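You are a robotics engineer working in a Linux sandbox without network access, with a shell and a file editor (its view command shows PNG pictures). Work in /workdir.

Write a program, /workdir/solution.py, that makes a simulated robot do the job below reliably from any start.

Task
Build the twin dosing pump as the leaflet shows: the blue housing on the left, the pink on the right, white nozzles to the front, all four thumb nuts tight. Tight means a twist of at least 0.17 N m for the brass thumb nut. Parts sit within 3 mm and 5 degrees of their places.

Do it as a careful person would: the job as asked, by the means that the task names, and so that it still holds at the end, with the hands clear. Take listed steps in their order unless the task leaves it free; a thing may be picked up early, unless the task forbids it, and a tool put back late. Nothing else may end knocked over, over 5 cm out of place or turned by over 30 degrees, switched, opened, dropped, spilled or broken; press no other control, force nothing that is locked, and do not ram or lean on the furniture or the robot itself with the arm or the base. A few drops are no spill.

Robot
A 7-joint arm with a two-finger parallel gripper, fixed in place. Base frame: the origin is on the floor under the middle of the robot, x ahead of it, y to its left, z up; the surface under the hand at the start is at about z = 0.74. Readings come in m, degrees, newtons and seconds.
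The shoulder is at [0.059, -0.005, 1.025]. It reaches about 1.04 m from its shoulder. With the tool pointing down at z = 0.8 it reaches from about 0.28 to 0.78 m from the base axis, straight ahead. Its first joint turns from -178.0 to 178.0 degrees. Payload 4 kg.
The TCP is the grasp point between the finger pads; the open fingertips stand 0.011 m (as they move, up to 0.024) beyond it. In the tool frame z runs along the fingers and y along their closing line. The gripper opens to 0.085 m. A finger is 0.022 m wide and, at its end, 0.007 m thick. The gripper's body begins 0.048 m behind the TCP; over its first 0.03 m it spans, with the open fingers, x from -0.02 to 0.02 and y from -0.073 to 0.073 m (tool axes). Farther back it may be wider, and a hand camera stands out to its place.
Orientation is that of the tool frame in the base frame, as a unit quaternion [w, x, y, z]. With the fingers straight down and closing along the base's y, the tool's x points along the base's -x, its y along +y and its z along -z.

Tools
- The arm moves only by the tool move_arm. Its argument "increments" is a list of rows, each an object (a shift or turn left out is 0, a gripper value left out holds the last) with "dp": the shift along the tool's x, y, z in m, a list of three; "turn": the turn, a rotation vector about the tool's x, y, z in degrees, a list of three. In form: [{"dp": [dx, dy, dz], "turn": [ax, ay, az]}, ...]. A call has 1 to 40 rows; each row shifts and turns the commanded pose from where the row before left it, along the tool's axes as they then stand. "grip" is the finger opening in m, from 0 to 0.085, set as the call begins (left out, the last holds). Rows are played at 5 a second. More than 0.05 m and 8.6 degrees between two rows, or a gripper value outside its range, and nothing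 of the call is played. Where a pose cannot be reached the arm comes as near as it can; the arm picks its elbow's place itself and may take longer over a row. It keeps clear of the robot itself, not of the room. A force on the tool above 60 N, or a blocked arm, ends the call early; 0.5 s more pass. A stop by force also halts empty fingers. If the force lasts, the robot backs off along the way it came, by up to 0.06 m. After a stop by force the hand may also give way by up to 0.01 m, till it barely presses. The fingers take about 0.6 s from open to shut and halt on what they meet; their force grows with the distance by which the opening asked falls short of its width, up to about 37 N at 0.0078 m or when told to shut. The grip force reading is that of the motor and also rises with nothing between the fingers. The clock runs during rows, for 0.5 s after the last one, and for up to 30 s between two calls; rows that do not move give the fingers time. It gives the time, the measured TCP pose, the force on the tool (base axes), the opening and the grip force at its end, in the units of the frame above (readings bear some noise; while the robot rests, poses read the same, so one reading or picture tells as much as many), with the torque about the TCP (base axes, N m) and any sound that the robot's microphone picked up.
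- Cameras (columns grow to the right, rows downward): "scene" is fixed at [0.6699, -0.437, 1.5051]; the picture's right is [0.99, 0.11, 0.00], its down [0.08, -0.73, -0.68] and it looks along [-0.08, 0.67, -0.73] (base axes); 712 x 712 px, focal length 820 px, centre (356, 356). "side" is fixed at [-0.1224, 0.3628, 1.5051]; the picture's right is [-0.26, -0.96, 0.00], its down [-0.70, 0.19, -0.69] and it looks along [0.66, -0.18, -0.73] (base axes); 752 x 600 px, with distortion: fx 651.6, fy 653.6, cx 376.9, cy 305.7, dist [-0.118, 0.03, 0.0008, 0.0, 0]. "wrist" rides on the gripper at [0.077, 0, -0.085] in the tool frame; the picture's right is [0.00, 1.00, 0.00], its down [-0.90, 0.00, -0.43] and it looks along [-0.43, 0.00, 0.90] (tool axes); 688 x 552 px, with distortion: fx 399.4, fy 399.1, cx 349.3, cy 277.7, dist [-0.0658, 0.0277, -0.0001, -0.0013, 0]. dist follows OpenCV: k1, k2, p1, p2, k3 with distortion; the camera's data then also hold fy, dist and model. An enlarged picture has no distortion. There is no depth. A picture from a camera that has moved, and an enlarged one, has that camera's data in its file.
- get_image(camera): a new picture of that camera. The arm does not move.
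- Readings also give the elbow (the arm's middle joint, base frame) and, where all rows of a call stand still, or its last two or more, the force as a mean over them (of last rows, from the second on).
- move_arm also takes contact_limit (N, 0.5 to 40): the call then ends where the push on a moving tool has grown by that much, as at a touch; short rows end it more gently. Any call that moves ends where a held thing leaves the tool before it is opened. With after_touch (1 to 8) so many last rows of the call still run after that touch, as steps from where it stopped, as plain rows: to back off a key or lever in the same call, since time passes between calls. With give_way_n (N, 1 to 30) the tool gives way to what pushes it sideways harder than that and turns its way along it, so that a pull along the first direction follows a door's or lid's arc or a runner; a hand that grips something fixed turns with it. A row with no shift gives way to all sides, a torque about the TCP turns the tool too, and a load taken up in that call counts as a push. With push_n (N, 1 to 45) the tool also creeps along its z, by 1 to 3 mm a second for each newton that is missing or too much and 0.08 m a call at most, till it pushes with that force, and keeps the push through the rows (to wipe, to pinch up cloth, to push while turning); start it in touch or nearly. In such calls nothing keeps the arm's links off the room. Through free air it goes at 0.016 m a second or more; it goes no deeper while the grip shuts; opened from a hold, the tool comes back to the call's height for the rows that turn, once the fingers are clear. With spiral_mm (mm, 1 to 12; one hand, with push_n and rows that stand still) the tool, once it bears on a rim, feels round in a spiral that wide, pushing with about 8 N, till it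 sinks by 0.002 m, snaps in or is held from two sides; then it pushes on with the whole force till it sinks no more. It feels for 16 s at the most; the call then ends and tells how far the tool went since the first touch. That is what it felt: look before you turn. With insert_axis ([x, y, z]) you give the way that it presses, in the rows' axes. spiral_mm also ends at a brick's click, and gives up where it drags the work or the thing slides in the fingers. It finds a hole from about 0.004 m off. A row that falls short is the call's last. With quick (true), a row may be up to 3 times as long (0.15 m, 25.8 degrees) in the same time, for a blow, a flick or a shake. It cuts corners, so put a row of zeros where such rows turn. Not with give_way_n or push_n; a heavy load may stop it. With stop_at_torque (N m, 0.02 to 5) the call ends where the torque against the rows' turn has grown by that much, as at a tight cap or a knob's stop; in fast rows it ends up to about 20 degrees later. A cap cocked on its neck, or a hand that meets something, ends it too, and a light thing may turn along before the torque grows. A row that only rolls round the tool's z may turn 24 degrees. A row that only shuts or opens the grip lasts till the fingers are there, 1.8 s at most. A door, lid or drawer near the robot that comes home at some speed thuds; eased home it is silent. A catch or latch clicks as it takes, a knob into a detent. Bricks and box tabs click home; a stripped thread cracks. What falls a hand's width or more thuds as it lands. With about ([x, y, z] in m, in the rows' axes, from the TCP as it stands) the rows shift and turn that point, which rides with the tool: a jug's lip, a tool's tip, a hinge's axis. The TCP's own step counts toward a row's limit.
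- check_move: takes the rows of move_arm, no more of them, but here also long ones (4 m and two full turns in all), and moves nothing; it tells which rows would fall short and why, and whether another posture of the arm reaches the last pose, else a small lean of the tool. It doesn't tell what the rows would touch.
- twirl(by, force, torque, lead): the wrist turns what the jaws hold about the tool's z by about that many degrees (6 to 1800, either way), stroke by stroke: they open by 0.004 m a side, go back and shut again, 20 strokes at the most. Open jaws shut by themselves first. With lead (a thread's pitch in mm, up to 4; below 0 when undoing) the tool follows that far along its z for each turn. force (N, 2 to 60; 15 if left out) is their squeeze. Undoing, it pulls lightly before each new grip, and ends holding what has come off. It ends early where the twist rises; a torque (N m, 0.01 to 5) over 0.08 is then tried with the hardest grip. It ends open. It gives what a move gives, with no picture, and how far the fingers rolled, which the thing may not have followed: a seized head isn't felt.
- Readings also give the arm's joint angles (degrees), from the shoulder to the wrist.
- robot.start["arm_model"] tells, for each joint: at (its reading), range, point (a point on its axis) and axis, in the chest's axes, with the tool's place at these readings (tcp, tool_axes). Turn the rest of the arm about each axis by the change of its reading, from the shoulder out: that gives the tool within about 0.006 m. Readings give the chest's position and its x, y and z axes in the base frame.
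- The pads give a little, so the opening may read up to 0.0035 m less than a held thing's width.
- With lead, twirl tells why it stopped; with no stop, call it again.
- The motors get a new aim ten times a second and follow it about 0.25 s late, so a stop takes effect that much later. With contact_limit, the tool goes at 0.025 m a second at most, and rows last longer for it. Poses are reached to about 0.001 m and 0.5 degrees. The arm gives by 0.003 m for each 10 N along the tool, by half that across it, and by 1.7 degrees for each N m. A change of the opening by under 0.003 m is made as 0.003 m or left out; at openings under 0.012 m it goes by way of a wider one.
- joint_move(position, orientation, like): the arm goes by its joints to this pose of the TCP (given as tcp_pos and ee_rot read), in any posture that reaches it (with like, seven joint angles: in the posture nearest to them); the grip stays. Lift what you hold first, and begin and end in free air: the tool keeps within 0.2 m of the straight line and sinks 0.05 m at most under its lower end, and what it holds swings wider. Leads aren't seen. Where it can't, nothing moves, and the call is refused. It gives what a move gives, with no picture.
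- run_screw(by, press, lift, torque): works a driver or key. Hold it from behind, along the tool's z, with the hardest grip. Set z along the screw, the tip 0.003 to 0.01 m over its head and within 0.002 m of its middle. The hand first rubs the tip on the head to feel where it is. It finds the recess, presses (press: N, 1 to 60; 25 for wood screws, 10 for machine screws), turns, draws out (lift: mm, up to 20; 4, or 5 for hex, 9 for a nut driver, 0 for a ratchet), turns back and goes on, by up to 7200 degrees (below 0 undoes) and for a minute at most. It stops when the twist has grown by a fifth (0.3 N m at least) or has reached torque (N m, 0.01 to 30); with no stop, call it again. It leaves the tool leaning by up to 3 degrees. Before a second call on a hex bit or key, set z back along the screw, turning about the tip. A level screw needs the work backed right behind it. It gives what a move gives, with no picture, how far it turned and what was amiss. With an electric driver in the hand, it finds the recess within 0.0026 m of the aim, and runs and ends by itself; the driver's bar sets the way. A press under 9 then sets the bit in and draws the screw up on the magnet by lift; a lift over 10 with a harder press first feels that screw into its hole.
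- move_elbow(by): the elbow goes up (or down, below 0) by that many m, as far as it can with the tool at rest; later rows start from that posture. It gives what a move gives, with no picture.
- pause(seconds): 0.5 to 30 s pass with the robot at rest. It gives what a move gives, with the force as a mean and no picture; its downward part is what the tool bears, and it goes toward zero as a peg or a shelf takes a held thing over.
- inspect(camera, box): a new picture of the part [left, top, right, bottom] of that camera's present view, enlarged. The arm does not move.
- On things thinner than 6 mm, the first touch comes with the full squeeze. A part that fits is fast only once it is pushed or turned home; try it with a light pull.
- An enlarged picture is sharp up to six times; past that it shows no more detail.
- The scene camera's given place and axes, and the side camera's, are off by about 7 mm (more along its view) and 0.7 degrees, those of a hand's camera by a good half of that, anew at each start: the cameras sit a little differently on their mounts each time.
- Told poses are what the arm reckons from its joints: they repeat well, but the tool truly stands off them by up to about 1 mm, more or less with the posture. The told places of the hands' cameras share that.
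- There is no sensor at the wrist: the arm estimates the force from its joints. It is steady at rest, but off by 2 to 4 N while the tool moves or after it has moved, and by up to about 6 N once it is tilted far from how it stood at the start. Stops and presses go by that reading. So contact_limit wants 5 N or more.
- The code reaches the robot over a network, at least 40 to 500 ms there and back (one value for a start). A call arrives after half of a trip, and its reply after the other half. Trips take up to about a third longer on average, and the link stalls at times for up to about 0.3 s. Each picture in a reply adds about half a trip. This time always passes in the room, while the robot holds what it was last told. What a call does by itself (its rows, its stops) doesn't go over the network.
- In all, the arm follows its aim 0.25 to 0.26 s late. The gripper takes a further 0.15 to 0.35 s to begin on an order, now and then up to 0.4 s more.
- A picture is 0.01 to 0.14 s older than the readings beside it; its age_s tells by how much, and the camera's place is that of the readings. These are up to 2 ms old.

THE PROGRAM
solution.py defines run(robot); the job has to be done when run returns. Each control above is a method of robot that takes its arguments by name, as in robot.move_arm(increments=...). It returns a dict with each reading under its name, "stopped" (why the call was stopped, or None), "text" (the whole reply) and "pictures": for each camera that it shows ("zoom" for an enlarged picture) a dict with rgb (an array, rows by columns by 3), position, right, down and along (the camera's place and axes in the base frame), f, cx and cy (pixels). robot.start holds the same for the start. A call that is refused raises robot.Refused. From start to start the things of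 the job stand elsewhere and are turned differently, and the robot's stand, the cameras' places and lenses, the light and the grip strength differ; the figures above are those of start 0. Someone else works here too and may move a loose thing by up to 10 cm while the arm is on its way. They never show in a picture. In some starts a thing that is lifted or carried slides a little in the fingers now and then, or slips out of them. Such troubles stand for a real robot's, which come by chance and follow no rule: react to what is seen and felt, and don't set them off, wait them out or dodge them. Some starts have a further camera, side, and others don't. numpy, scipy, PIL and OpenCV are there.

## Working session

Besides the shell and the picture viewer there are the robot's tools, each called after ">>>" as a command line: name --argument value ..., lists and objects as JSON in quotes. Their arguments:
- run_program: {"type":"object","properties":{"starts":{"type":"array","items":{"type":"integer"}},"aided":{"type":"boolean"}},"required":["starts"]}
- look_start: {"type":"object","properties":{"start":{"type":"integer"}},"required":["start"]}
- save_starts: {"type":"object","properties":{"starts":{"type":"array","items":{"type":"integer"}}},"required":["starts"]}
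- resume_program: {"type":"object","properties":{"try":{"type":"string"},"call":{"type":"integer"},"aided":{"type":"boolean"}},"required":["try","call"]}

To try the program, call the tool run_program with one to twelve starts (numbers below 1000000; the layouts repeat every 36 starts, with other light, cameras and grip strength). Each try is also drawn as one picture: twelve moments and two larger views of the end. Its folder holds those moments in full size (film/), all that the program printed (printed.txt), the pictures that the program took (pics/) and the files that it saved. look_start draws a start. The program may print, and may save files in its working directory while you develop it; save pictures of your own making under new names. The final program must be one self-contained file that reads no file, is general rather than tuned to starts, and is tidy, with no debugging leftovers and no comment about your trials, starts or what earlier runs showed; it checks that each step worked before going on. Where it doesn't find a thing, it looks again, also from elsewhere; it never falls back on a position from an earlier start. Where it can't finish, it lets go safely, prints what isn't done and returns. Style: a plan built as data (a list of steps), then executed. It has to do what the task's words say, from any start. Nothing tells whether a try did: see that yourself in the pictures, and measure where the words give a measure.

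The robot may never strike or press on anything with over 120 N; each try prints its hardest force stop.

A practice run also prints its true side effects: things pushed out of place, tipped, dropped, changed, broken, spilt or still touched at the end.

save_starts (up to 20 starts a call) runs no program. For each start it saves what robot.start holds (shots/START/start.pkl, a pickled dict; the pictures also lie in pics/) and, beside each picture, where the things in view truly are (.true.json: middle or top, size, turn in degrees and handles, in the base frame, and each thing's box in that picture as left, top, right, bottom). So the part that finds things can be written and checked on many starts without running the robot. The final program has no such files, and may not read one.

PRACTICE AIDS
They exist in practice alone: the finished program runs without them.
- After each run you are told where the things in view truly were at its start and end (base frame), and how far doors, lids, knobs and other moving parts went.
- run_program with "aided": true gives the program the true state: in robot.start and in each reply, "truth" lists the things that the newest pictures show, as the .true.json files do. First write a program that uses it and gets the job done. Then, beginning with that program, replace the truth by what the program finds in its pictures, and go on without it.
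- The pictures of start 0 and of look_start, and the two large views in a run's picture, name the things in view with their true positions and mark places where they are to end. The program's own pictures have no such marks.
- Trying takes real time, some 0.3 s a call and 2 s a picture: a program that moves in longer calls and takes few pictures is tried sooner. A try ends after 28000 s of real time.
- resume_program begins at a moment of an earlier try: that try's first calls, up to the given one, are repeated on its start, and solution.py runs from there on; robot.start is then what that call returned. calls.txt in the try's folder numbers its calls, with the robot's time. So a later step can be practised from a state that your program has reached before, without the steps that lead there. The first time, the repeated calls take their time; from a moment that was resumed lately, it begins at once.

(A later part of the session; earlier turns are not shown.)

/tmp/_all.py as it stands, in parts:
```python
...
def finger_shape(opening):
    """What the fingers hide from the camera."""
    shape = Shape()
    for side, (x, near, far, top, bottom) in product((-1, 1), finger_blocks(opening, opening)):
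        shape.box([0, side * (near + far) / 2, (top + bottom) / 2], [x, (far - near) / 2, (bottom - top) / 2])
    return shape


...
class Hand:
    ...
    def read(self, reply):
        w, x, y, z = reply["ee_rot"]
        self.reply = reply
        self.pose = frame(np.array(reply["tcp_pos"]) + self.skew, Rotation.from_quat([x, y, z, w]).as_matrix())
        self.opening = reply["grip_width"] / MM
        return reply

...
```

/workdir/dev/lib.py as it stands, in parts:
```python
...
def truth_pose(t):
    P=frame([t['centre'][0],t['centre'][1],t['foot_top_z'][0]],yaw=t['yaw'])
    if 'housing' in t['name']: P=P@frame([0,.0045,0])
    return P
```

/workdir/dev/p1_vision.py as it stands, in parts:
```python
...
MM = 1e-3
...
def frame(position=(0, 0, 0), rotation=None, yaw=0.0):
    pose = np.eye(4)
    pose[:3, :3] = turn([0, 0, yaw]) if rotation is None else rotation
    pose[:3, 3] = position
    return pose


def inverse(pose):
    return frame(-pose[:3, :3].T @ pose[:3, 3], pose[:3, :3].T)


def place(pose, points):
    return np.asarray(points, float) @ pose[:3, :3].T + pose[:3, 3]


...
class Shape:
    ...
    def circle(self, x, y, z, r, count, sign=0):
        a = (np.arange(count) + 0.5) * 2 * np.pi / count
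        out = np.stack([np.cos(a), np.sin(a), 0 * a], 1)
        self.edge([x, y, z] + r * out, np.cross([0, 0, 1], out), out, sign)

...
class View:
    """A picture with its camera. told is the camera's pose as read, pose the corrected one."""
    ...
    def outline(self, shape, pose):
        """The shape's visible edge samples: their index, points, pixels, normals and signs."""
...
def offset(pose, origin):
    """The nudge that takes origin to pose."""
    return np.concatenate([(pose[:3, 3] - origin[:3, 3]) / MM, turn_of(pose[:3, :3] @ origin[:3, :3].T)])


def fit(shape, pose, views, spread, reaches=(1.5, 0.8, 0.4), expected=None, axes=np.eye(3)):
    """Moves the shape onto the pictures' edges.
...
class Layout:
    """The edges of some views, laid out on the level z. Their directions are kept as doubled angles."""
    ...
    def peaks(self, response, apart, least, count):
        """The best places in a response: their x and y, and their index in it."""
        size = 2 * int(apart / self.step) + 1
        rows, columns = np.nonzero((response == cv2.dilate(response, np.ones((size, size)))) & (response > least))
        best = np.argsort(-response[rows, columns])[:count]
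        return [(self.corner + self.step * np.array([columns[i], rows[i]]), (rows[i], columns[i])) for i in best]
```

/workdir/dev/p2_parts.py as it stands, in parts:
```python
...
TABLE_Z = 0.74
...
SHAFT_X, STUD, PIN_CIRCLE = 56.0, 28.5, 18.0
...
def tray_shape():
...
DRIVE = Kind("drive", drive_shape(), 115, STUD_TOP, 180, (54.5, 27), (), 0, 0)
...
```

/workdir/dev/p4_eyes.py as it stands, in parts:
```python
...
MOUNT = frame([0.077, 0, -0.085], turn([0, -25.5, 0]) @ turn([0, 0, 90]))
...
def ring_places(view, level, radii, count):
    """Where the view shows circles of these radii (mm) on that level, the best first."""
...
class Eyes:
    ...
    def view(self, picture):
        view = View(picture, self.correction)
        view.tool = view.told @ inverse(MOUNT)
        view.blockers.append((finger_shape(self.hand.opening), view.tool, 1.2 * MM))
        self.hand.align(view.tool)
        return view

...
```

```bash
cd /workdir/dev && cat p4_eyes.py p5_job.py
```

```text
# ---------------------------------------------------------------- the wrist camera

MOUNT = frame([0.077, 0, -0.085], turn([0, -25.5, 0]) @ turn([0, 0, 90]))


def calibrate(sightings, correction):
    """Works out how the camera sits on its mount, from fits of the drive made at several stations.

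    A sighting is the corrected camera pose with the fit made from it. Returns the new correction,
    the drive's pose, and how badly each sighting agrees with them (1 is as expected).
    """
    first = sightings[0][1].pose
    drive = frame([*first[:2, 3], TABLE_Z], yaw=yaw_of(first))
    prior = np.diag(np.array([4, 4, 6, 0.5, 0.5, 0.5, 100, 100, 0.8, 0.1, 0.1, 100]) ** -2.0)
    matrix, pull, equations = prior.copy(), prior @ np.append(offset(correction, np.eye(4)), np.zeros(6)), []
    for camera, found in sightings:
        axes = camera[:3, :3]
        lever = np.cross(axes.T, (found.pose[:3, 3] - camera[:3, 3]) / MM).T * np.pi / 180
        sway = np.block([[axes, lever], [np.zeros((3, 3)), axes]])
        weight = np.linalg.inv(4 * found.doubt + sway @ np.diag(np.repeat([0.25, 0.05], 3) ** 2) @ sway.T)
        slopes, error = np.hstack([sway, -np.eye(6)]), offset(found.pose, drive)
        matrix += slopes.T @ weight @ slopes
        pull += slopes.T @ weight @ error
        equations.append((slopes, error, weight))
    step = -np.linalg.solve(matrix, pull)
    misfits = [np.sqrt((e + s @ step) @ w @ (e + s @ step) / 6) for s, e, w in equations]
    return correction @ nudged(np.eye(4), step[:6]), nudged(drive, step[6:]), misfits


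def locate(kind, pose, views, slack, swing=0.0, rise=1.0):
    """Fits a thing that stands upright within slack (mm) and swing (degrees) of the pose."""
    grain = max(0.7, slack / 7)
    steps = spaced(-slack, slack, grain)
    angles = spaced(-swing, swing, np.degrees(1.5 * grain / kind.radius)) if kind.period else [0]
    start = seek(kind.shape, spun(pose, angles), views[-1:], lattice(steps, steps, [0]), grain)
    reaches = [reach for reach in (6, 3) if reach < 3 * grain] + [1.5, 0.8, 0.4]
    return fit(kind.shape, start, views, (slack, slack, rise, 0.2, 0.2, swing + 1), reaches, pose)


def ring_places(view, level, radii, count):
    """Where the view shows circles of these radii (mm) on that level, the best first."""
    eye, along = view.pose[:3, 3], view.pose[:3, 2]
    if view.layout is None:
        distance = (TABLE_Z - eye[2]) / along[2]
        view.layout = Layout([view], eye + distance * along, 1.1 * distance, TABLE_Z, distance / 380)
    gain = (eye[2] - TABLE_Z) / (eye[2] - level)
    normals = np.tile(np.exp(2j * np.pi * np.arange(90) / 90), len(radii))
    response = view.layout.response(np.repeat(radii, 90) * MM * gain * normals, normals)
    return [eye[:2] + (xy - eye[:2]) / gain for xy, _ in view.layout.peaks(response, 8 * MM, 0.22, count)]


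def settle(kind, poses, view):
    """Fits a thing that stands close to one of the poses."""
    start = seek(kind.shape, poses, [view], lattice((-1.5, 0, 1.5), (-1.5, 0, 1.5), [0]), 1.5)
    return fit(kind.shape, start, [view], (3, 3, 3, 0.2, 0.2, 5), (3, 1.5, 0.8))


def detect(view, kind):
    """The things of that kind that the view shows standing on the table or in a tray."""
    z, things = TABLE_Z + TRAY_FLOOR * MM / 2, []
    for xy in ring_places(view, z + kind.rings[0] * MM, kind.rings[1:], 14 if kind.radius < 20 else 4):
        angles = np.arange(0, min(kind.period, 180) or 1, 4)
        found = settle(kind, spun(frame([*xy, z]), angles), view)
        things.append((found, view.colour(place(found.pose, np.array(kind.patch) * MM))))
    return things


class Eyes:
    """Takes pictures with the wrist camera."""

    def __init__(self, robot, hand):
        self.robot, self.hand = robot, hand
        self.correction = np.eye(4)
        self.lens = View(robot.start["pictures"]["wrist"])

    def view(self, picture):
        view = View(picture, self.correction)
        view.tool = view.told @ inverse(MOUNT)
        view.blockers.append((finger_shape(self.hand.opening), view.tool, 1.2 * MM))
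        self.hand.align(view.tool)
        return view

    def whole(self):
        return self.view(self.robot.get_image(camera="wrist")["pictures"]["wrist"])

    def close_up(self, point, radius):
        """An enlarged view of what lies within radius (mm) of the point."""
        lens = self.lens
        lens.pose = self.hand.pose @ MOUNT @ self.correction
        half = np.clip(2 * radius * lens.scale(point) / lens.size[1], 1 / 6, 0.95) * lens.size / 2
        middle = np.clip(lens.project(point), half + 1, lens.size - half - 1)
        box = np.round([*(middle - half), *(middle + half)], 1).tolist()
        return self.view(self.robot.inspect(camera="wrist", box=box)["pictures"]["zoom"])


# ---------------------------------------------------------------- the job

CLEAR_Z = 0.875
TILTS = (0, 6, -6, 12, -12, 18, -18, 24, 30, 36)
SHIFTS = (0, 3, -3, 6, -6)
STATIONS = ((0, 0), (0, 25), (-70, 20), (-150, 0), (70, 20), (150, 0))
Hold = namedtuple("Hold", "tool width cost")
Landing = namedtuple("Landing", "yaw drop cost")


def crowding(gap):
    """The cost of passing things with that gap (mm)."""
    return 0.5 * max(0.0, 5 - gap) ** 2 if gap > 0 else 60 - 20 * gap


class Job:
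    def __init__(self, robot):
        self.robot = robot
        self.hand = Hand(robot)
        self.eyes = Eyes(robot, self.hand)
        self.drive = None
        self.built = {}
        self.loose = []
        self.fixtures = []
        self.held, self.width = None, 0.0

    # ---- what is where

    def things(self):
        on_drive = [Thing(step.kind, self.drive @ pose) for step, pose in self.built.items()]
        return [Thing(DRIVE, self.drive)] + on_drive + self.loose

    def obstacles(self, near, without=None):
        clouds = [place(thing.pose, thing.kind.bulk.skin()) for thing in self.things() if thing is not without]
        points = np.vstack(clouds + self.fixtures)
        return points[(np.linalg.norm(points[:, :2] - near[:2], axis=1) < 0.22) & (points[:, 2] > near[2] - 8 * MM)]

    def assembly(self, without=None):
        shape = Shape()
        shape.add(DRIVE.shape, np.eye(4))
        for step, pose in self.built.items():
            if step is not without:
                shape.add(step.kind.shape, pose)
        return shape

    def seat(self, step):
        base = self.drive if step.base is None else self.drive @ self.built[step.base]
        return base @ frame(np.array(step.spot) * MM)

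    def level(self):
        """The height of the TCP at which the hand and what it holds pass over everything."""
        return CLEAR_Z + (np.linalg.norm(self.held.position) + 0.01 if self.held else 0.025)

    # ---- the camera's seat

    def calibrate(self):
        middle, sightings = place(self.drive, [0, 0, DECK * MM]), []
        for twist, tilt in STATIONS:
            axes = pointing(self.hand.bearing(middle) + twist, tilt)
            position = middle - axes @ (0.23 * np.array([-0.3, 0, 0.95]) + MOUNT[:3, 3])
            self.hand.travel(self.hand.within_reach(frame(position, axes)), 0.93)
            view = self.eyes.whole()
            rough = locate(DRIVE, self.drive, [view], 14, 3, 6).pose
            views = [self.eyes.close_up(place(rough, [x * MM, 0, 0.075]), 53) for x in (-SHAFT_X, SHAFT_X)]
            sightings.append((view.pose, fit(DRIVE.shape, rough, views, (10, 10, 10, 1, 1, 3))))
        self.eyes.correction, self.drive, _ = calibrate(sightings, self.eyes.correction)

    # ---- choosing a hold

    def awkwardness(self, tool):
        twist = abs(wrap(heading_of(tool) - self.hand.bearing(tool[:3, 3])))
        if twist > 172 or not all(self.hand.reaches(raised(tool, height)) for height in (0, 0.06)):
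            return np.inf
        return 0.01 * twist + 0.1 * max(0.0, twist - 140)

    def holds(self, thing):
        kind = thing.kind
        for direction, width in kind.grips:
            headings = np.arange(0, 360, 15) if direction is None else (direction - 90, direction + 90)
            for heading, tilt, shift in product(headings, TILTS, SHIFTS):
                axes = pointing(heading + yaw_of(thing.pose), tilt)
                level = max(kind.tip, kind.ledge + 1.5 + 11 * np.sin(np.radians(abs(tilt))))
                tips = thing.position + MM * (level * UP + shift * np.cross(UP, axes[:, 1]))
                tool = frame(tips - fingertip(width) * MM * axes[:, 2], axes)
                yield Hold(tool, width, 0.12 * abs(tilt) + 0.5 * abs(shift) + self.awkwardness(tool))

    def landing(self, step, grasp, width, points):
        """The best way to bring a part to its seat, grasp being its pose in the hand."""
        seat, options = self.seat(step), []
        drops = (0, 4, 7, 10.5) if step.kind is ROLLER else (0,)
        for yaw, drop in product(np.arange(0, 360, step.kind.period or 15), drops):
            tool = seat @ frame(drop * MM * UP, yaw=yaw) @ inverse(grasp)
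            options.append((0.3 * drop + self.awkwardness(tool), yaw, drop, tool))
        best = Landing(0, 0, np.inf)
        for cost, yaw, drop, tool in sorted(options, key=lambda option: option[0]):
            if cost < best.cost:
                cost += crowding(clearance(tool, width + 4, width, points))
                best = min(best, Landing(yaw, drop, cost), key=lambda landing: landing.cost)
        return best

    def choose_hold(self, thing, step):
        around, at_seat = self.obstacles(thing.position, thing), self.obstacles(self.seat(step)[:3, 3])
        best, landings = Hold(None, 0, np.inf), {}
        for tool, width, cost in sorted(self.holds(thing), key=lambda hold: hold.cost):
            if cost >= best.cost:
                break
            cost += crowding(clearance(tool, width + 8, width, around))
            if cost < best.cost:
                grasp = inverse(tool) @ thing.pose
                key = *np.round(grasp[:3, 3], 4), round(heading_of(inverse(grasp))) % (thing.kind.period or 1)
                if key not in landings:
                    landings[key] = self.landing(step, grasp, width, at_seat).cost
                best = min(best, Hold(tool, width, cost + landings[key]), key=lambda hold: hold.cost)
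        if best.tool is None:
            raise Trouble(f"the {thing.kind.name} is out of reach")
        return best

    # ---- picking up

    def look_at(self, thing, slack, swing, earlier=()):
        view = self.eyes.close_up(thing.middle, 1.1 * thing.kind.radius + slack + 4)
        found = locate(thing.kind, thing.pose, [*earlier, view], slack, swing, 2)
        if found.share < 0.3:
            raise Trouble(f"the {thing.kind.name} is not where it was")
        thing.pose = frame(found.pose[:3, 3], yaw=yaw_of(found.pose))
        return view

    def pick(self, thing, step):
        hand = self.hand
        hold = self.choose_hold(thing, step)
        hand.travel(hand.within_reach(raised(hold.tool, self.level() - hold.tool[2, 3])), self.level(), hold.width + 30)
        self.eyes.whole()
        first = self.look_at(thing, 6, 5)
        hold = self.choose_hold(thing, step)
        grasp = inverse(hold.tool) @ thing.pose
        hover = (thing.kind.height - thing.kind.tip + 14) * MM
        hand.travel(hand.within_reach(raised(hold.tool, self.level() - hold.tool[2, 3])), self.level())
        hand.go(raised(hold.tool, hover), hold.width + 8)
        self.look_at(thing, 2, 2, [first])
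        tool = thing.pose @ inverse(grasp)
        hand.go(raised(tool, hover - 8 * MM))
        if hand.feel(tool, 8, 2.5 * MM) > 2.5:
            raise Trouble(f"the fingers met something beside the {thing.kind.name}")
        if not -4.5 < hand.set_grip(0) - hold.width < 1.5:
            raise Trouble(f"the fingers did not close on the {thing.kind.name}")
        self.loose.remove(thing)
        self.held, self.width = Thing(thing.kind, inverse(hand.pose) @ thing.pose), hold.width
        hand.go(raised(hand.aim, 0.03), step=0.01)
        self.check_hold()

    def check_hold(self):
        """Measures how the part sits in the fingers."""
        kind = self.held.kind
        view = self.eyes.close_up(place(self.hand.pose, self.held.middle), 1.1 * kind.radius + 6)
        found = fit(kind.shape, view.tool @ self.held.pose, [view], (2, 1, 2, 1, 4, 2), axes=view.tool[:3, :3])
        if found.share < 0.3:
            raise Trouble(f"the {kind.name} is not in the fingers as it should be")
        self.held.pose = inverse(view.tool) @ found.pose
        return view

    # ---- putting on

    def block(self, view):
        if self.held:
            view.blockers.append((self.held.kind.bulk, view.tool @ self.held.pose, 1.5 * MM))
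        return view

    def follow_drive(self, views):
        found = fit(self.assembly(), self.drive, [self.block(view) for view in views], (0.3, 0.3, 0.1, 0.01, 0.01, 0.05))
        if found.share < 0.25:
            raise Trouble("the drive is not where it was")
        self.drive = frame(found.pose[:3, 3], yaw=yaw_of(found.pose))

    def follow_part(self, step, view, slack, swing):
        view.blockers.append((self.assembly(step), self.drive, 0.3 * MM))
        found = fit(step.kind.shape, self.drive @ self.built[step], [self.block(view)], (slack, slack, 0.3, 0.1, 0.1, swing))
        view.blockers.pop()
        if found.share < 0.25:
            raise Trouble(f"the {step.name} is not in its place")
        self.built[step] = inverse(self.drive) @ frame(found.pose[:3, 3], yaw=yaw_of(found.pose))

    def sight_seat(self, step):
        whole = self.eyes.whole()
        shaft = place(self.drive, np.array([np.sign((step.base or step).spot[0]) * SHAFT_X, 0, 80]) * MM)
        view = self.eyes.close_up(shaft, 52)
        self.follow_drive([view, whole])
        if step.base:
            self.follow_part(step.base, view, 1, 6)

    def mount(self, step):
        hand = self.hand
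        landing = self.landing(step, self.held.pose, self.width, self.obstacles(self.seat(step)[:3, 3]))
        if landing.cost > 50:
            raise Trouble("no way to the seat")

        def tool_at(height):
            return self.seat(step) @ frame(height * MM * UP, yaw=landing.yaw) @ inverse(self.held.pose)

        hand.travel(tool_at((CLEAR_Z - self.seat(step)[2, 3]) / MM), self.level())
        self.check_hold()
        self.sight_seat(step)
        hand.go(tool_at(step.entry + 6), step=0.015)
        self.check_hold()
        self.sight_seat(step)
        hand.go(tool_at(step.entry + 3))
        if step.kind is NUT:
            return self.screw(step, tool_at)
        depth = landing.drop or -1.2
        left = hand.feel(tool_at(depth), 10)
        height = (place(hand.pose, self.held.position)[2] - self.seat(step)[2, 3]) / MM
        note("landed", step.name, landing, round(left, 2), round(height, 2), hand.reply["force"], hand.reply["stopped"])
        if height > landing.drop + 1.5:
            raise Trouble("jam")
        hand.set_grip(self.width + 4)
        self.built[step] = inverse(self.drive) @ self.seat(step)
        self.held = None
        hand.go(raised(hand.aim, 0.03), step=0.01)
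        hand.go(raised(hand.aim, 0.01), 70)
        self.follow_part(step, self.eyes.close_up(self.seat(step)[:3, 3] + step.kind.height * MM / 2 * UP, 1.2 * step.kind.radius + 6), 1.5, 6)

    def screw(self, step, tool_at):
        hand = self.hand
        left = hand.feel(tool_at(0), 6, 1.0 * MM)
        height = (place(hand.pose, self.held.position)[2] - self.seat(step)[2, 3]) / MM
        note("nut", left, height, hand.reply["force"], hand.reply["stopped"])
        self.check_hold()
        for _ in range(5):
            reply = hand.resume(self.robot.twirl(by=1800, force=15, torque=0.25, lead=0.8))
            note("twirl", reply["text"], (place(hand.pose, self.held.position)[2] - self.seat(step)[2, 3]) / MM)
            self.eyes.close_up(self.seat(step)[:3, 3], 25)
            if reply["stopped"]:
                break
        self.held = None
        self.built[step] = inverse(self.drive) @ self.seat(step)
        hand.go(raised(hand.aim, 0.03), step=0.01)

    def do(self, step):
        things = [thing for thing in self.loose if thing.kind is step.kind]
        if not things:
            return
        self.pick(min(things, key=lambda thing: np.linalg.norm(thing.position - self.seat(step)[:3, 3])), step)
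        self.mount(step)


def run(robot):
    job = Job(robot)
    job.survey()
    job.calibrate()
    for step in PLAN:
        job.do(step)
    job.hand.go(raised(job.hand.aim, 0.08))
```

```bash
cd /workdir/dev && cat build.py debug.py truth.py lib.py t_det.py fits.py
```

```text
import sys
parts=['p1_vision.py','p2_parts.py','p3_hand.py','p4_eyes.py','p5_job.py']+[a+'.py' for a in sys.argv[1:]]
open('/workdir/solution.py','w').write(''.join(open('/workdir/dev/'+p).read() for p in parts))


# ================= development hooks
import pickle, sys, time, os
np.set_printoptions(precision=2, suppress=True, linewidth=170)
_LOG = open('log.txt', 'w'); _N = [0]; _JOB = [None]
def note(*a):
    t = _JOB[0].hand.reply.get('t') if _JOB[0] else 0
    print(f'[{t}]', *a, file=_LOG, flush=True)
_fit = fit
def fit(shape, pose, views, spread, reaches=(1.5, 0.8, 0.4), expected=None, axes=np.eye(3)):
    f = _fit(shape, pose, views, spread, reaches, expected, axes)
    who = [sys._getframe(i).f_code.co_name for i in (1, 2, 3)]
    if any(w in QUIET for w in who): return f
    _N[0] += 1
    d = offset(f.pose, pose if expected is None else expected)
    d = np.concatenate([d[:3] @ axes, d[3:] @ axes])
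    name = next((k.name for k in (DRIVE, ROTOR, ROLLER, CAGE, BLUE, PINK, NUT) if k.shape is shape), 'shape')
    note(f'  fit{_N[0]}', who[1] if who[0] == 'locate' else who[0], name, d, f'{f.share:.2f}/{f.count}', (f.pose[:3, 3] * 1e3).round(1), round(yaw_of(f.pose), 1))
    v = max(views[::-1], key=lambda v: v.scale(f.pose[:3, 3]))
    im = v.rgb[:, :, ::-1].copy()
    for p in v.outline(shape, f.pose)[2]:
        cv2.circle(im, (int(round(p[0] * 16)), int(round(p[1] * 16))), 24, (0, 255, 0), -1, cv2.LINE_AA, 4)
    cv2.imwrite(f'fit{_N[0]:03d}.jpg', im, [cv2.IMWRITE_JPEG_QUALITY, 80])
    return f
QUIET = ('detect',)
_init = Job.__init__
def _init2(self, robot):
    _init(self, robot); _JOB[0] = self
Job.__init__ = _init2
def _trace(cls, name, show):
    f = getattr(cls, name)
    def g(self, *a, **k):
        t0 = time.process_time()
        try: r = f(self, *a, **k)
        except Trouble as e:
            if not getattr(e, 'seen', False): note('TROUBLE in', name, e); e.seen = True
            raise
        if show: note(name, show(self, a, r), f'cpu {time.process_time() - t0:.1f}')
        return r
    setattr(cls, name, g)
def _hold(self, a, r):
    t = r.tool
    return f'{a[0].kind.name} twist {wrap(heading_of(t) - self.hand.bearing(t[:3, 3])):.0f} tilt {turn_of(pointing(heading_of(t)).T @ t[:3, :3])[1]:.0f} rel {(inverse(t) @ a[0].pose)[:3, 3] * 1e3} w {r.width} cost {r.cost:.1f}'
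_trace(Job, 'choose_hold', _hold)
_trace(Job, 'do', lambda s, a, r: f'{a[0].name} DONE joints {s.hand.reply["joint angles"]}')
_trace(Job, 'calibrate', lambda s, a, r: offset(s.eyes.correction, np.eye(4)))
_trace(Hand, 'set_grip', lambda s, a, r: f'{a[0]} -> {r:.1f} {s.reply["finger_force"]} N {s.reply["force"]}')
_trace(Hand, 'feel', lambda s, a, r: f'left {r:.1f} {s.reply["force"]} {"STOP" if s.reply["stopped"] else ""}')
def _survey(self):
    kinds = {'pump drive': DRIVE, 'rotor': ROTOR, 'roller': ROLLER, 'roller cage': CAGE, 'blue pump housing': BLUE, 'pink pump housing': PINK, 'brass thumb nut': NUT}
    for t in self.robot.start['truth']:
        P = frame([t['centre'][0], t['centre'][1], t['foot_top_z'][0]], yaw=t['yaw'])
        if 'housing' in t['name']: P = P @ frame([0, .0045, 0])
        if t['name'] == 'pump drive': self.drive = P
        else: self.loose.append(Thing(kinds[t['name']], P))
Job.survey = _survey
"""dev: load the parts as one namespace"""
import sys,pickle,json,time
sys.path.insert(0,'/workdir/dev')
import os
_src=''.join(open('/workdir/dev/'+f).read() for f in ('p1_vision.py','p2_parts.py','p3_hand.py','p4_eyes.py','p5_job.py') if os.path.exists('/workdir/dev/'+f))
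open('/tmp/_all.py','w').write(_src)
exec(compile(_src,'/tmp/_all.py','exec'))
from mont import mont
np.set_printoptions(precision=2,suppress=True,linewidth=170)
def draw(view,items,img=None):
    im=view.rgb[:,:,::-1].copy() if img is None else img
    for it in items:
        shape,pose=it[:2]; col=it[2] if len(it)>2 else (0,255,0)
        _,_,px,_,_=view.outline(shape,pose)
        for p in px: cv2.circle(im,(int(round(p[0]*16)),int(round(p[1]*16))),14,col,-1,cv2.LINE_AA,4)
    return im
def boxes(view,shape,pose,im,col=(0,255,255)):
    for bp,half in shape.boxes:
        c=np.array(list(product((-1,1),repeat=3)))*half
        P=place(pose@bp,c)
        for i,j in combinations(range(8),2):
            if bin(i^j).count('1')==1:
                L=P[i]+np.linspace(0,1,8)[:,None]*(P[j]-P[i])
                if (((L-view.pose[:3,3])@view.pose[:3,2])<0.02).any(): continue
                cv2.polylines(im,[np.clip(view.project(L)*16,-1e6,1e6).astype(np.int32)],False,col,1,cv2.LINE_AA,4)
    return im
def truth_pose(t):
    P=frame([t['centre'][0],t['centre'][1],t['foot_top_z'][0]],yaw=t['yaw'])
    if 'housing' in t['name']: P=P@frame([0,.0045,0])
    return P
exec(open('/workdir/dev/lib.py').read())
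ring=lambda r,z:[[r*np.cos(a),r*np.sin(a),z] for a in np.arange(8)*np.pi/4+np.pi/8]
ROLLER.patch=ring(5,16); NUT.patch=ring(7,13); ROTOR.patch=ring(11,7.9); CAGE.patch=ring(12,4.7); BLUE.patch=PINK.patch=ring(3,62)
names={ROLLER:'roller',NUT:'brass thumb nut',ROTOR:'rotor',CAGE:'roller cage',BLUE:'pump housing'}
R=[]
def one(tag,v,truth):
    v.blockers=[(finger_shape(85),v.told@inverse(MOUNT),.0012)]
    t0=time.time()
    for k,n in names.items():
        T=[(t,truth_pose(t)) for t in truth if t['name'].endswith(n)]
        got=set()
        for f,c in detect(v,k):
            d=[np.linalg.norm((P-f.pose)[:2,3]) for t,P in T]
            j=int(np.argmin(d)) if d else -1
            ok=bool(d) and d[j]<.012
            if ok: got.add(j)
            R.append(dict(tag=tag,kind=k.name,ok=ok,name=T[j][0]['name'] if ok else '',share=f.share,count=f.count,c=c,px=v.project(f.pose[:3,3]),z=f.pose[2,3],pose=f.pose))
        for j,(t,P) in enumerate(T):
            n_=len(v.outline(k.shape,P)[0]); full=len(np.vstack(k.shape.edges))
            if j not in got and n_>0.6*full: print('MISS',tag,t['name'],n_,full,v.project(P[:3,3]))
    return time.time()-t0
for s in range(36):
    st=pickle.load(open(f'/workdir/shots/{s}/start.pkl','rb'))
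    tr=[]
    for c in ('wrist','scene','side'):
        f=f'/workdir/shots/{s}/pics/000_{c}.true.json'
        if os.path.exists(f):
            j=json.load(open(f)); j=j if isinstance(j,list) else j['things']
            tr+=[t for t in j if not any(u['centre']==t['centre'] for u in tr)]
    t=one(s,View(st['pictures']['wrist']),tr)
print(t)
for s in (4,31):
    corr,D=pickle.load(open(f'cal{s}.pkl','rb')); d=pickle.load(open(f'/workdir/runs/011_start{s}/log.pkl','rb'))
    for i,l in enumerate(d['log'][:10]): one((s,i),View(l['pic'],corr),d['start']['truth'])
pickle.dump(R,open('det.pkl','wb'))
import sys,glob,cv2
from mont import mont
d=sys.argv[1]
if not d.startswith('/'): d=sorted(glob.glob('/workdir/runs/'+d+'*'))[-1]
n=[int(a) for a in sys.argv[2:]]
cols=3 if len(n)>4 else 2
cv2.imwrite('/workdir/dev/m1.png',mont([f'{d}/fit{i:03d}.jpg' for i in n],cols,640 if len(n)<=9 else 480,labels=n))
```

```bash
cd /workdir/dev && cat > t_ana.py <<'EOF'
import pickle,numpy as np
np.set_printoptions(precision=2,suppress=True,linewidth=170)
R=pickle.load(open('det.pkl','rb'))
for k in ('roller','thumb nut','rotor','roller cage','blue housing'):
    A=[r for r in R if r['kind']==k]
    T=[r for r in A if r['ok']]; F=[r for r in A if not r['ok']]
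    print(k,len(T),len(F))
    q=[0,2,5,10,25,50,90,100]
    print('  true share',np.percentile([r['share'] for r in T],q),' count',np.percentile([r['count'] for r in T],q))
    print('  false share',np.percentile([r['share'] for r in F],[50,75,90,95,98,99,100]))
    for nm in sorted({r['name'] for r in T}):
        C=np.array([r['c'] for r in T if r['name']==nm])
        print('  ',nm,'R-G',np.percentile(C[:,0]-C[:,1],q),'G-B',np.percentile(C[:,1]-C[:,2],q),'G',np.percentile(C[:,1],q))
    print('  z',np.percentile([r['z']*1e3 for r in T],q))
EOF
python3 t_ana.py
```

```text
roller 213 571
  true share [0.   0.19 0.32 0.51 0.69 0.78 0.87 1.  ]  count [ 0.   30.72 76.2  92.   93.   94.   94.   94.  ]
  false share [0.24 0.3  0.37 0.41 0.45 0.56 0.74]
   roller R-G [-0.08 -0.03 -0.03 -0.02 -0.01  0.    0.03  0.1 ] G-B [-0.05 -0.03 -0.03 -0.02 -0.01  0.    0.04  0.21] G [4.46 4.71 4.9  5.25 5.39 5.49 5.57 5.57]
  z [739.16 740.01 740.68 741.06 741.78 742.17 743.19 744.94]
thumb nut 33 751
  true share [0.5  0.56 0.6  0.65 0.71 0.82 0.98 1.  ]  count [ 63.    89.24 104.   104.   104.   104.   104.   104.  ]
  false share [0.33 0.4  0.56 0.75 0.9  0.94 1.  ]
   brass thumb nut R-G [-0.    0.02  0.03  0.1   0.18  0.2   0.32  0.34] G-B [0.02 0.07 0.1  0.51 0.64 0.73 0.81 0.85] G [4.12 4.23 4.32 4.38 4.51 4.77 5.38 5.57]
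  z [739.09 739.12 739.18 740.29 741.35 742.12 744.66 747.41]
rotor 73 151
  true share [0.29 0.33 0.37 0.4  0.46 0.5  0.59 0.67]  count [  4.    42.96 108.   145.6  210.   219.   220.8  221.  ]
  false share [0.24 0.29 0.37 0.41 0.47 0.51 0.57]
   rotor R-G [-0.08 -0.08 -0.07 -0.07 -0.06 -0.03  0.02  0.04] G-B [-0.13 -0.13 -0.12 -0.11 -0.08 -0.06 -0.    0.03] G [3.9  4.05 4.09 4.16 4.27 4.63 4.98 5.17]
  z [737.68 737.99 738.95 739.64 741.03 742.14 746.86 750.29]
roller cage 74 150
  true share [0.45 0.54 0.65 0.71 0.74 0.82 0.92 1.  ]  count [ 22.    62.92  87.65 141.8  154.25 158.   159.   159.  ]
  false share [0.3  0.43 0.49 0.52 0.56 0.61 0.76]
   roller cage R-G [0.27 0.28 0.31 0.34 0.39 0.46 0.59 0.66] G-B [0.14 0.15 0.17 0.22 0.28 0.43 0.78 1.01] G [4.32 4.49 4.64 4.69 4.81 4.96 5.12 5.3 ]
  z [734.34 735.89 736.83 739.13 740.63 741.8  745.95 747.46]
blue housing 54 170
  true share [0.16 0.19 0.33 0.44 0.52 0.67 0.87 0.97]  count [ 10.    67.76 119.45 152.5  209.   218.5  220.   220.  ]
  false share [0.24 0.3  0.33 0.35 0.4  0.48 0.58]
   blue pump housing R-G [-0.6  -0.55 -0.52 -0.52 -0.46 -0.4  -0.19 -0.03] G-B [-0.73 -0.7  -0.69 -0.66 -0.62 -0.56 -0.39 -0.11] G [3.86 4.13 4.34 4.47 4.65 4.74 5.08 5.28]
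   pink pump housing R-G [0.18 0.19 0.2  0.2  0.26 0.32 0.4  0.45] G-B [-0.32 -0.31 -0.3  -0.3  -0.27 -0.24 -0.19 -0.17] G [5.06 5.07 5.07 5.09 5.14 5.21 5.31 5.37]
  z [736.56 736.82 738.04 739.11 740.6  742.73 746.81 749.74]
```

View /workdir/start0/pics/000_scene.png

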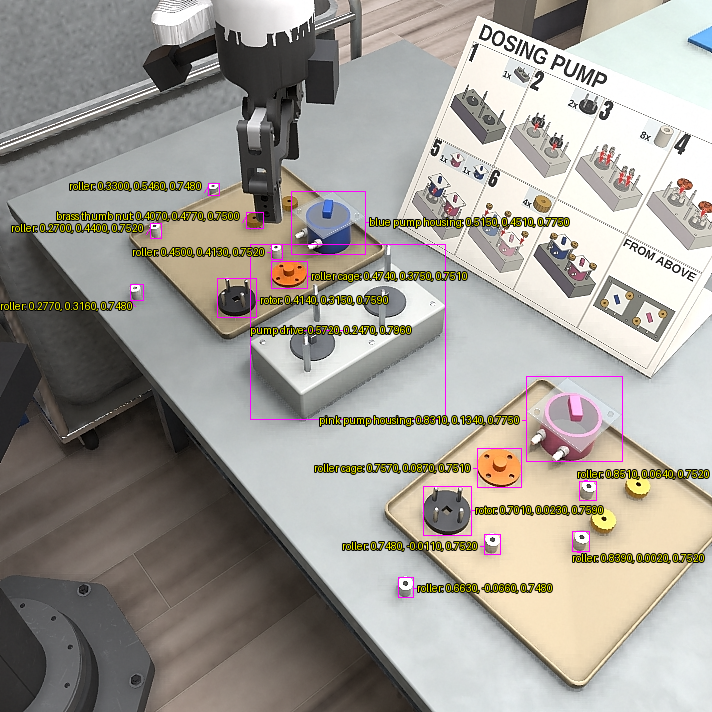

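```bash
cd /workdir/dev && cat mont.py && cat > t_ana2.py <<'EOF'
import pickle,numpy as np,cv2,sys
R=pickle.load(open('det.pkl','rb'))
L={s:pickle.load(open(f'/workdir/runs/011_start{s}/log.pkl','rb'))['log'] for s in (4,31)}
def img(tag):
    if isinstance(tag,tuple): return np.asarray(L[tag[0]][tag[1]]['pic']['rgb'],np.uint8)[:,:,::-1]
    return cv2.imread(f'/workdir/shots/{tag}/pics/000_wrist.png')
def crop(r,h):
    im=cv2.copyMakeBorder(img(r['tag']),200,200,200,200,cv2.BORDER_CONSTANT)
    x,y=np.clip(r['px'],-100,780).astype(int)+200
    c=im[y-h:y+h,x-h:x+h]
    if c.shape[:2]!=(2*h,2*h): c=np.zeros((2*h,2*h,3),np.uint8)
    c=cv2.resize(c,(110,110),interpolation=cv2.INTER_CUBIC)
    cv2.putText(c,f"{r['share']:.2f}/{r['count']}",(2,12),0,.4,(0,0,255),1); cv2.putText(c,f"{r['tag']}",(2,105),0,.4,(0,0,255),1)
    return c
rows=[]
for k,h in (('roller',25),('thumb nut',30),('rotor',60),('roller cage',60),('blue housing',90)):
    A=[r for r in R if r['kind']==k]
    T=sorted([r for r in A if r['ok']],key=lambda r:r['share'])[:14]
    F=[r for r in A if not r['ok']]
    if k=='thumb nut': F=[r for r in F if r['share']<.62]
    F=sorted(F,key=lambda r:-r['share'])[:14]
    rows+= [np.hstack([crop(r,h) for r in S]) for S in (T,F)]
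cv2.imwrite('m1.png',np.vstack(rows))
EOF
python3 t_ana2.py
```

```text
import cv2,numpy as np,sys
def mont(files,cols,w,h=None,labels=None):
    ims=[]
    for i,f in enumerate(files):
        im=cv2.imread(f) if isinstance(f,str) else f
        hh=h or int(w*im.shape[0]/im.shape[1])
        s=min(w/im.shape[1],hh/im.shape[0])
        r=cv2.resize(im,None,fx=s,fy=s,interpolation=cv2.INTER_AREA if s<1 else cv2.INTER_CUBIC)
        c=np.zeros((hh,w,3),np.uint8); c[:r.shape[0],:r.shape[1]]=r[:hh,:w]
        if labels: cv2.putText(c,str(labels[i]),(4,18),0,0.6,(0,0,255),2)
        ims.append(c)
    while len(ims)%cols: ims.append(np.zeros_like(ims[0]))
    return np.vstack([np.hstack(ims[i:i+cols]) for i in range(0,len(ims),cols)])
```

View /workdir/dev/m1.png

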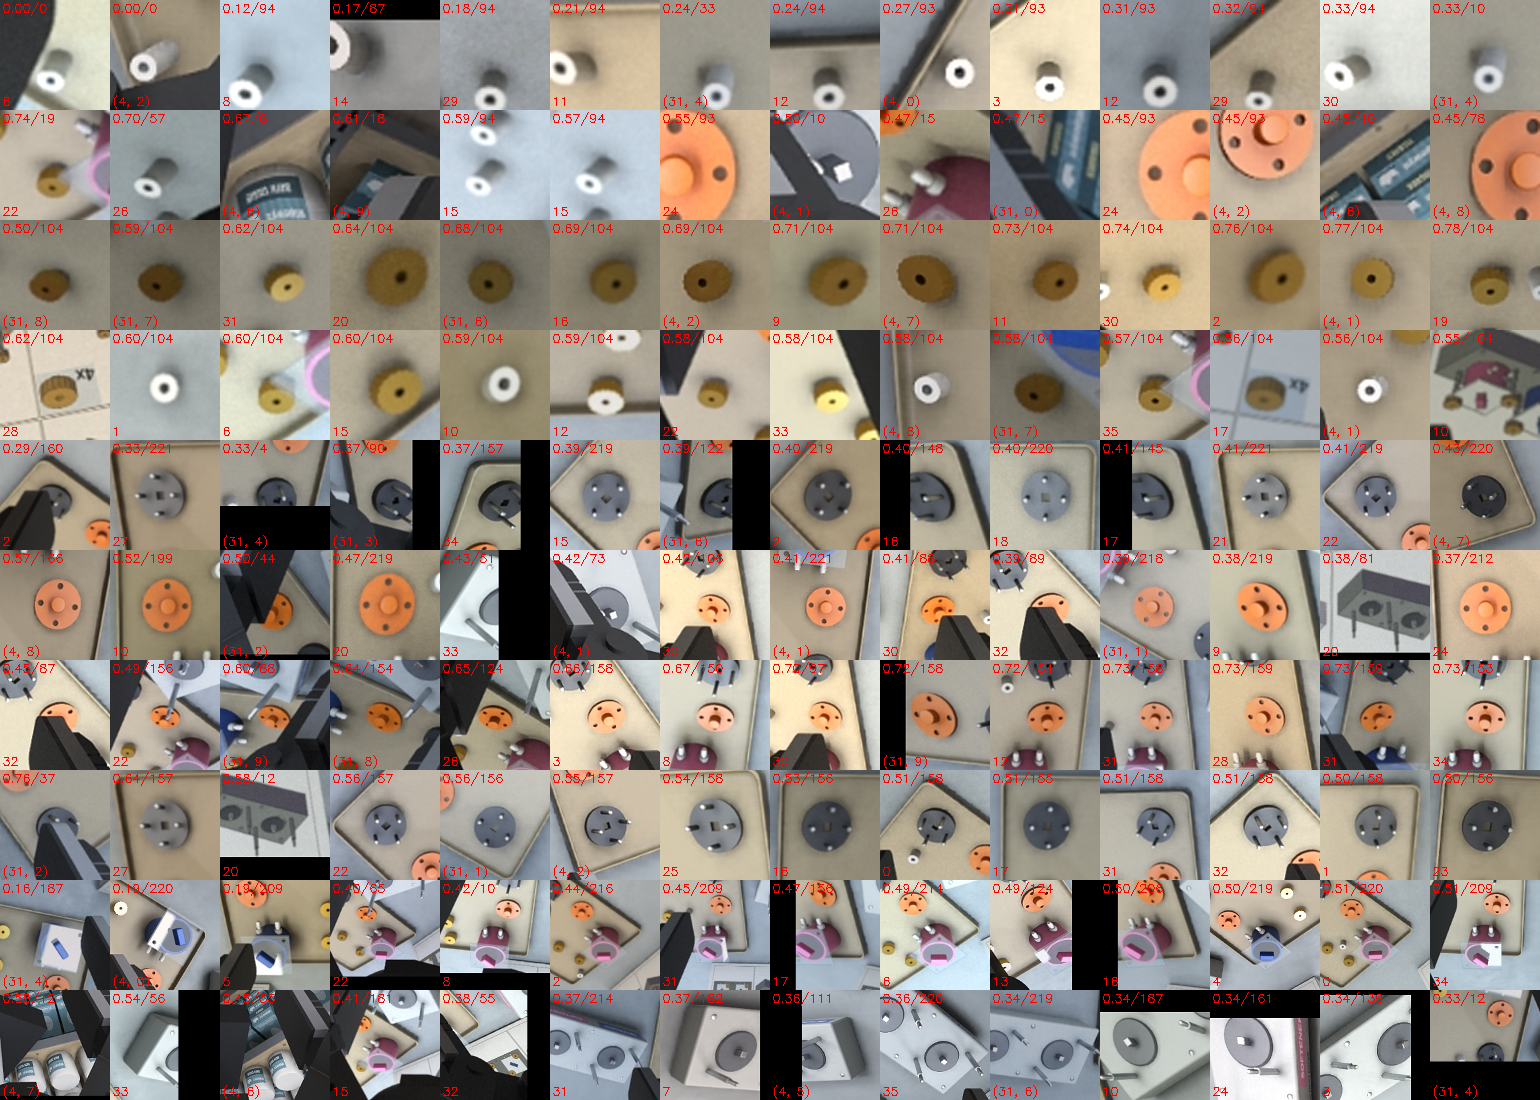

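```bash
cd /workdir/runs && ls -d * && stat -c '%y %n' 011_start4/* 011_start31/* | cut -c12-19,36- ; for d in 011_start4 011_start31; do stat -c '%y %n' $d/pics/* | cut -c12-19,36- | sed -n '1p;$p'; tail -2 $d/calls.txt | cut -c1-200; done; python3 - <<'EOF'
import pickle
d=pickle.load(open('/workdir/runs/011_start31/log.pkl','rb'))
print(d.keys(),len(d['log']),d['log'][0].keys())
EOF
ls /workdir/shots/0 /workdir/shots/0/pics
```

```text
002_start1
004_start0
005_start0
006_start1
007_start1
008_start1
009_start1
010_start6
011_start31
011_start4
012_start0
013_start31
014_start31
015_start31
016_start31
017_start31
018_start31
00:00:00 011_start4/calls.txt
15:31:37 011_start4/film
00:00:00 011_start4/film.png
15:31:30 011_start4/log.pkl
15:31:30 011_start4/pics
15:31:30 011_start4/printed.txt
15:30:41 011_start4/solution.py
00:00:00 011_start31/calls.txt
15:31:43 011_start31/film
00:00:00 011_start31/film.png
15:31:38 011_start31/log.pkl
15:31:37 011_start31/pics
15:31:38 011_start31/printed.txt
15:30:41 011_start31/solution.py
00:00:00 011_start4/pics/000_scene.json
00:00:00 011_start4/pics/052_zoom.png
45 55.1 s check_move
46 55.1 s check_move
00:00:00 011_start31/pics/000_scene.json
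00:00:00 011_start31/pics/053_zoom.png
45 60.7 s check_move
46 60.8 s check_move
dict_keys(['log', 'start']) 28 dict_keys(['tag', 'pic', 'pose', 'aim', 'w'])
/workdir/shots/0:
pics
start.pkl

/workdir/shots/0/pics:
000_scene.json
000_scene.png
000_scene.true.json
000_side.json
000_side.png
000_side.true.json
000_wrist.json
000_wrist.png
000_wrist.true.json
```

```bash
cd /workdir/dev
cat > t_drv.py <<'EOF'
exec(open('/workdir/dev/lib.py').read())
def find_drive(view, shape, rings):
    ends=[ring_places(view, TABLE_Z+ring[0]*MM, ring[1:], 6) for ring in rings]
    fits=[]
    for a,b in product(*ends):
        if abs(np.linalg.norm(b-a)/MM-2*SHAFT_X)<8:
            pose=frame([*(a+b)/2,TABLE_Z],yaw=np.degrees(np.arctan2(*(b-a)[::-1])))
            fits.append(fit(shape,pose,[view],(5,5,8,.5,.5,3),(3,1.5,.8)))
    return sorted(fits,key=lambda f:-f.share)
def one(tag,v,truth):
    v.blockers=[(finger_shape(85),v.told@inverse(MOUNT),.0012)]
    P=truth_pose([t for t in truth if t['name']=='pump drive'][0])
    n=len(v.outline(DRIVE.shape,P)[0])
    F=find_drive(v,DRIVE.shape,[DRIVE.rings]*2)
    ok=[f for f in F if np.linalg.norm((f.pose-P)[:2,3])<.02]; bad=[f for f in F if np.linalg.norm((f.pose-P)[:2,3])>=.02]
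    if n>60 or bad: print(tag,n,'OK %.2f/%d'%(ok[0].share,ok[0].count) if ok else 'none', offset(ok[0].pose,P)[:3] if ok else '', 'BAD',[(round(f.share,2),f.count) for f in bad[::2]])
for s in range(36):
    st=pickle.load(open(f'/workdir/shots/{s}/start.pkl','rb'))
    j=json.load(open(f'/workdir/shots/{s}/pics/000_scene.true.json')); j=j if isinstance(j,list) else j['things']
    one(s,View(st['pictures']['wrist']),j)
for s in (4,31):
    d=pickle.load(open(f'/workdir/runs/011_start{s}/log.pkl','rb'))
    for i,l in enumerate(d['log'][:10]): one((s,i),View(l['pic']),d['start']['truth'])
EOF
python3 t_drv.py
```

```text
0 304 OK 0.55/304 [-0.41 -0.79 -1.07] BAD []
1 289 OK 0.47/286 [-0.59  0.58 10.23] BAD [(np.float64(0.22), 286)]
2 304 OK 0.53/304 [-0.28  2.04 -5.98] BAD []
3 239 OK 0.67/227 [-1.04  1.25  4.08] BAD []
4 91 none  BAD [(np.float64(0.16), 291)]
5 21 none  BAD [(np.float64(0.08), 277)]
6 277 OK 0.66/275 [-1.9  -2.99  6.15] BAD []
7 128 none  BAD []
8 240 OK 0.53/235 [ 2.01 -4.9   0.9 ] BAD []
9 304 OK 0.66/304 [-1.37 -1.86  4.53] BAD []
10 151 none  BAD []
11 301 OK 0.50/301 [2.39 0.34 2.81] BAD []
12 130 OK 0.53/128 [3.93 0.7  0.08] BAD []
15 298 OK 0.54/300 [-4.88  7.77 -9.66] BAD []
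16 304 OK 0.59/304 [ 3.25  2.09 -3.36] BAD []
17 304 OK 0.65/304 [ 2.17 -0.27 -6.16] BAD []
18 298 OK 0.57/298 [ 5.27 -1.58 -5.68] BAD []
19 91 none  BAD []
20 129 none  BAD []
21 266 OK 0.56/266 [ 4.13 -2.97  1.39] BAD []
22 280 OK 0.47/279 [-5.03  2.25 -1.38] BAD []
23 280 OK 0.71/290 [ 4.67 -2.38 -4.22] BAD [(np.float64(0.33), 260)]
24 272 OK 0.66/257 [-4.23  5.8   3.03] BAD []
25 300 OK 0.59/299 [ 1.05 -1.53 -5.64] BAD []
26 255 OK 0.57/261 [-0.17  1.18 -2.61] BAD []
27 104 none  BAD []
28 304 OK 0.54/304 [ 0.05 -2.33  5.7 ] BAD [(np.float64(0.33), 304)]
29 274 OK 0.62/273 [2.41 2.23 2.26] BAD [(np.float64(0.26), 266)]
30 304 OK 0.53/304 [ 1.71 -1.28  4.12] BAD []
31 280 OK 0.52/280 [3.73 1.89 2.36] BAD []
32 100 none  BAD []
34 193 OK 0.61/190 [ 2.    4.97 -1.47] BAD []
35 304 OK 0.64/303 [1.93 1.88 3.68] BAD []
(4, 1) 191 OK 0.53/202 [ 0.74  2.99 -2.5 ] BAD []
(4, 2) 292 OK 0.54/292 [ 0.34  1.29 -2.89] BAD []
(4, 3) 123 none  BAD []
(4, 6) 247 OK 0.59/251 [-1.64  0.37 -3.03] BAD []
(4, 7) 176 OK 0.69/176 [-1.49  0.95 -4.12] BAD []
(4, 8) 268 OK 0.60/289 [-1.68  1.39 -4.33] BAD []
(31, 1) 119 none  BAD []
(31, 2) 264 OK 0.55/253 [-2.16  2.47  1.19] BAD []
(31, 3) 128 none  BAD []
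(31, 4) 0 none  BAD [(np.float64(0.12), 118)]
(31, 5) 262 OK 0.49/262 [-1.01  1.66  3.45] BAD []
(31, 6) 304 OK 0.56/304 [-2.5   1.17  2.14] BAD []
(31, 7) 300 OK 0.51/299 [-2.71  2.14  1.45] BAD []
(31, 8) 301 OK 0.50/301 [-1.86  3.26  0.74] BAD []
(31, 9) 272 OK 0.50/263 [-1.95  2.59  2.23] BAD []
```

```bash
cd /workdir/dev && cat > t_fix.py <<'EOF'
exec(open('/workdir/dev/lib.py').read())
def find_trays(views, middle):
    shape = tray_shape()
    rows = shape.edges
    rows = np.vstack(rows)
    layout = Layout(views, middle, 0.6, TABLE_Z + rows[0, 2], 2.5 * MM)
    yaws = np.arange(0, 180, 1.5)
    points, normals = rows[:, 0] + 1j * rows[:, 1], rows[:, 6] + 1j * rows[:, 7]
    best, which = np.zeros(layout.field.shape, np.float32), np.zeros(layout.field.shape)
    for yaw in yaws:
        spin = np.exp(1j * np.radians(yaw))
        response = layout.response(points * spin, normals * spin)
        which[response > best] = yaw
        best = np.maximum(best, response)
    out=[]
    for xy, index in layout.peaks(best, 0.12, 0.1, 4):
        f=fit(shape, frame([*xy, TABLE_Z], yaw=which[index]), views, (4, 4, 0.5, 0.1, 0.1, 2), (3, 2))
        print(xy, which[index], best[index], f.share, f.count, offset(f.pose, frame([*xy, TABLE_Z], yaw=which[index])))
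        out.append(f.pose)
    return out, layout

def triangulate(views):
    sift, points = cv2.SIFT_create(1500), []
    features = [sift.detectAndCompute(cv2.cvtColor(view.rgb, cv2.COLOR_RGB2GRAY), None) for view in views]
    for (a, (ka, da)), (b, (kb, db)) in combinations(zip(views, features), 2):
        pairs = [m for m, n in cv2.BFMatcher().knnMatch(da, db, k=2) if m.distance < 0.75 * n.distance]
        if len(pairs) < 8: continue
        ra, rb = a.rays([ka[m.queryIdx].pt for m in pairs]), b.rays([kb[m.trainIdx].pt for m in pairs])
        base, across = b.pose[:3, 3] - a.pose[:3, 3], np.cross(ra, rb)
        sine = np.linalg.norm(across, axis=1)
        depth = (np.cross(base, rb) * across).sum(1) / np.maximum(sine, 1e-6) ** 2
        good = (sine > 0.15) & (np.abs(across @ base) < 1.5 * MM * sine) & (depth > 0.15) & (depth < 0.8)
        points.append((a.pose[:3, 3] + depth[:, None] * ra)[good])
    return np.vstack(points)
def rays(self, pixels):
    matrix = np.array([[self.focal[0], 0, self.centre[0]], [0, self.focal[1], self.centre[1]], [0, 0, 1]])
    flat = cv2.undistortPoints(np.array(pixels, float)[:, None], matrix, np.array(self.dist))[:, 0]
    rays = np.column_stack([flat, np.ones(len(flat))]) @ self.pose[:3, :3].T
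    return rays / np.linalg.norm(rays, axis=1, keepdims=True)
View.rays=rays
ims=[]
for s in (4,31):
    corr,D=pickle.load(open(f'cal{s}.pkl','rb')); d=pickle.load(open(f'/workdir/runs/011_start{s}/log.pkl','rb'))
    V=[View(l['pic'],corr) for l in d['log'][:10]]
    for v in V: v.blockers=[(finger_shape(85),v.told@inverse(MOUNT),.0012)]
    t=time.time(); T,L=find_trays(V,D[:3,3]); print('t',time.time()-t)
    t=time.time(); P=triangulate(V); print('t',time.time()-t,len(P),(P[:,2]>.77).sum(),(P[:,2]>.86).sum(),P[:,2].max())
    im=cv2.cvtColor((np.abs(L.field)*255).astype(np.uint8),cv2.COLOR_GRAY2BGR); im=cv2.resize(im,None,fx=1.6,fy=1.6)
    to=lambda p:tuple(np.round((p[:2]-L.corner)/L.step*1.6).astype(int))
    for Tp in T[:2]:
        for p in place(Tp,np.vstack(tray_shape().edges)[:,:3]): cv2.circle(im,to(p),1,(0,255,0),-1)
    for p in P[P[:,2]>.77]: cv2.circle(im,to(p),2,(255-int(min(255,(p[2]-.74)*1000)),0,int(min(255,(p[2]-.74)*1000))),-1)
    ims.append(im)
    pickle.dump(P,open(f'tri{s}.pkl','wb'))
cv2.imwrite('m1.png',np.hstack(ims))
EOF
python3 t_fix.py
```

```text
[0.78 0.07] 135.0 0.8316023 0.8275862068965517 145 [-0.53  0.15  1.7   0.11  0.17  0.02]
[0.36 0.44] 133.5 0.7227839 0.9933333333333333 150 [ 0.02 -1.18  0.56 -0.    0.   -0.4 ]
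[0.12 0.59] 45.0 0.4037035 0.23 100 [ 0.    0.01 -0.79  0.05  0.06 -1.99]
[0.65 0.31] 132.0 0.36212814 0.08376963350785341 191 [ 1.28  1.67 -0.16  0.02 -0.    2.23]
t 2.174323081970215
t 0.7382302284240723 157 79 9 1.0888936565394385
[ 0.45 -0.51] 91.5 0.82150805 0.8253012048192772 166 [ 0.74 -0.85  1.77  0.09  0.09  0.16]
[0.44 0.06] 93.0 0.5707049 0.8504672897196262 214 [-0.95  2.8  -1.    0.17  0.04 -0.6 ]
[ 0.5  -0.25] 90.0 0.3521391 0.22962962962962963 270 [-0.09 -0.29 -0.78  0.04 -0.04  0.41]
[ 0.77 -0.32] 90.0 0.28129452 0.4657534246575342 146 [ 0.17 -1.77 -2.13 -0.01 -0.2  -0.74]
t 2.0927376747131348
t 0.7778365612030029 127 62 5 0.9859401072570875
```

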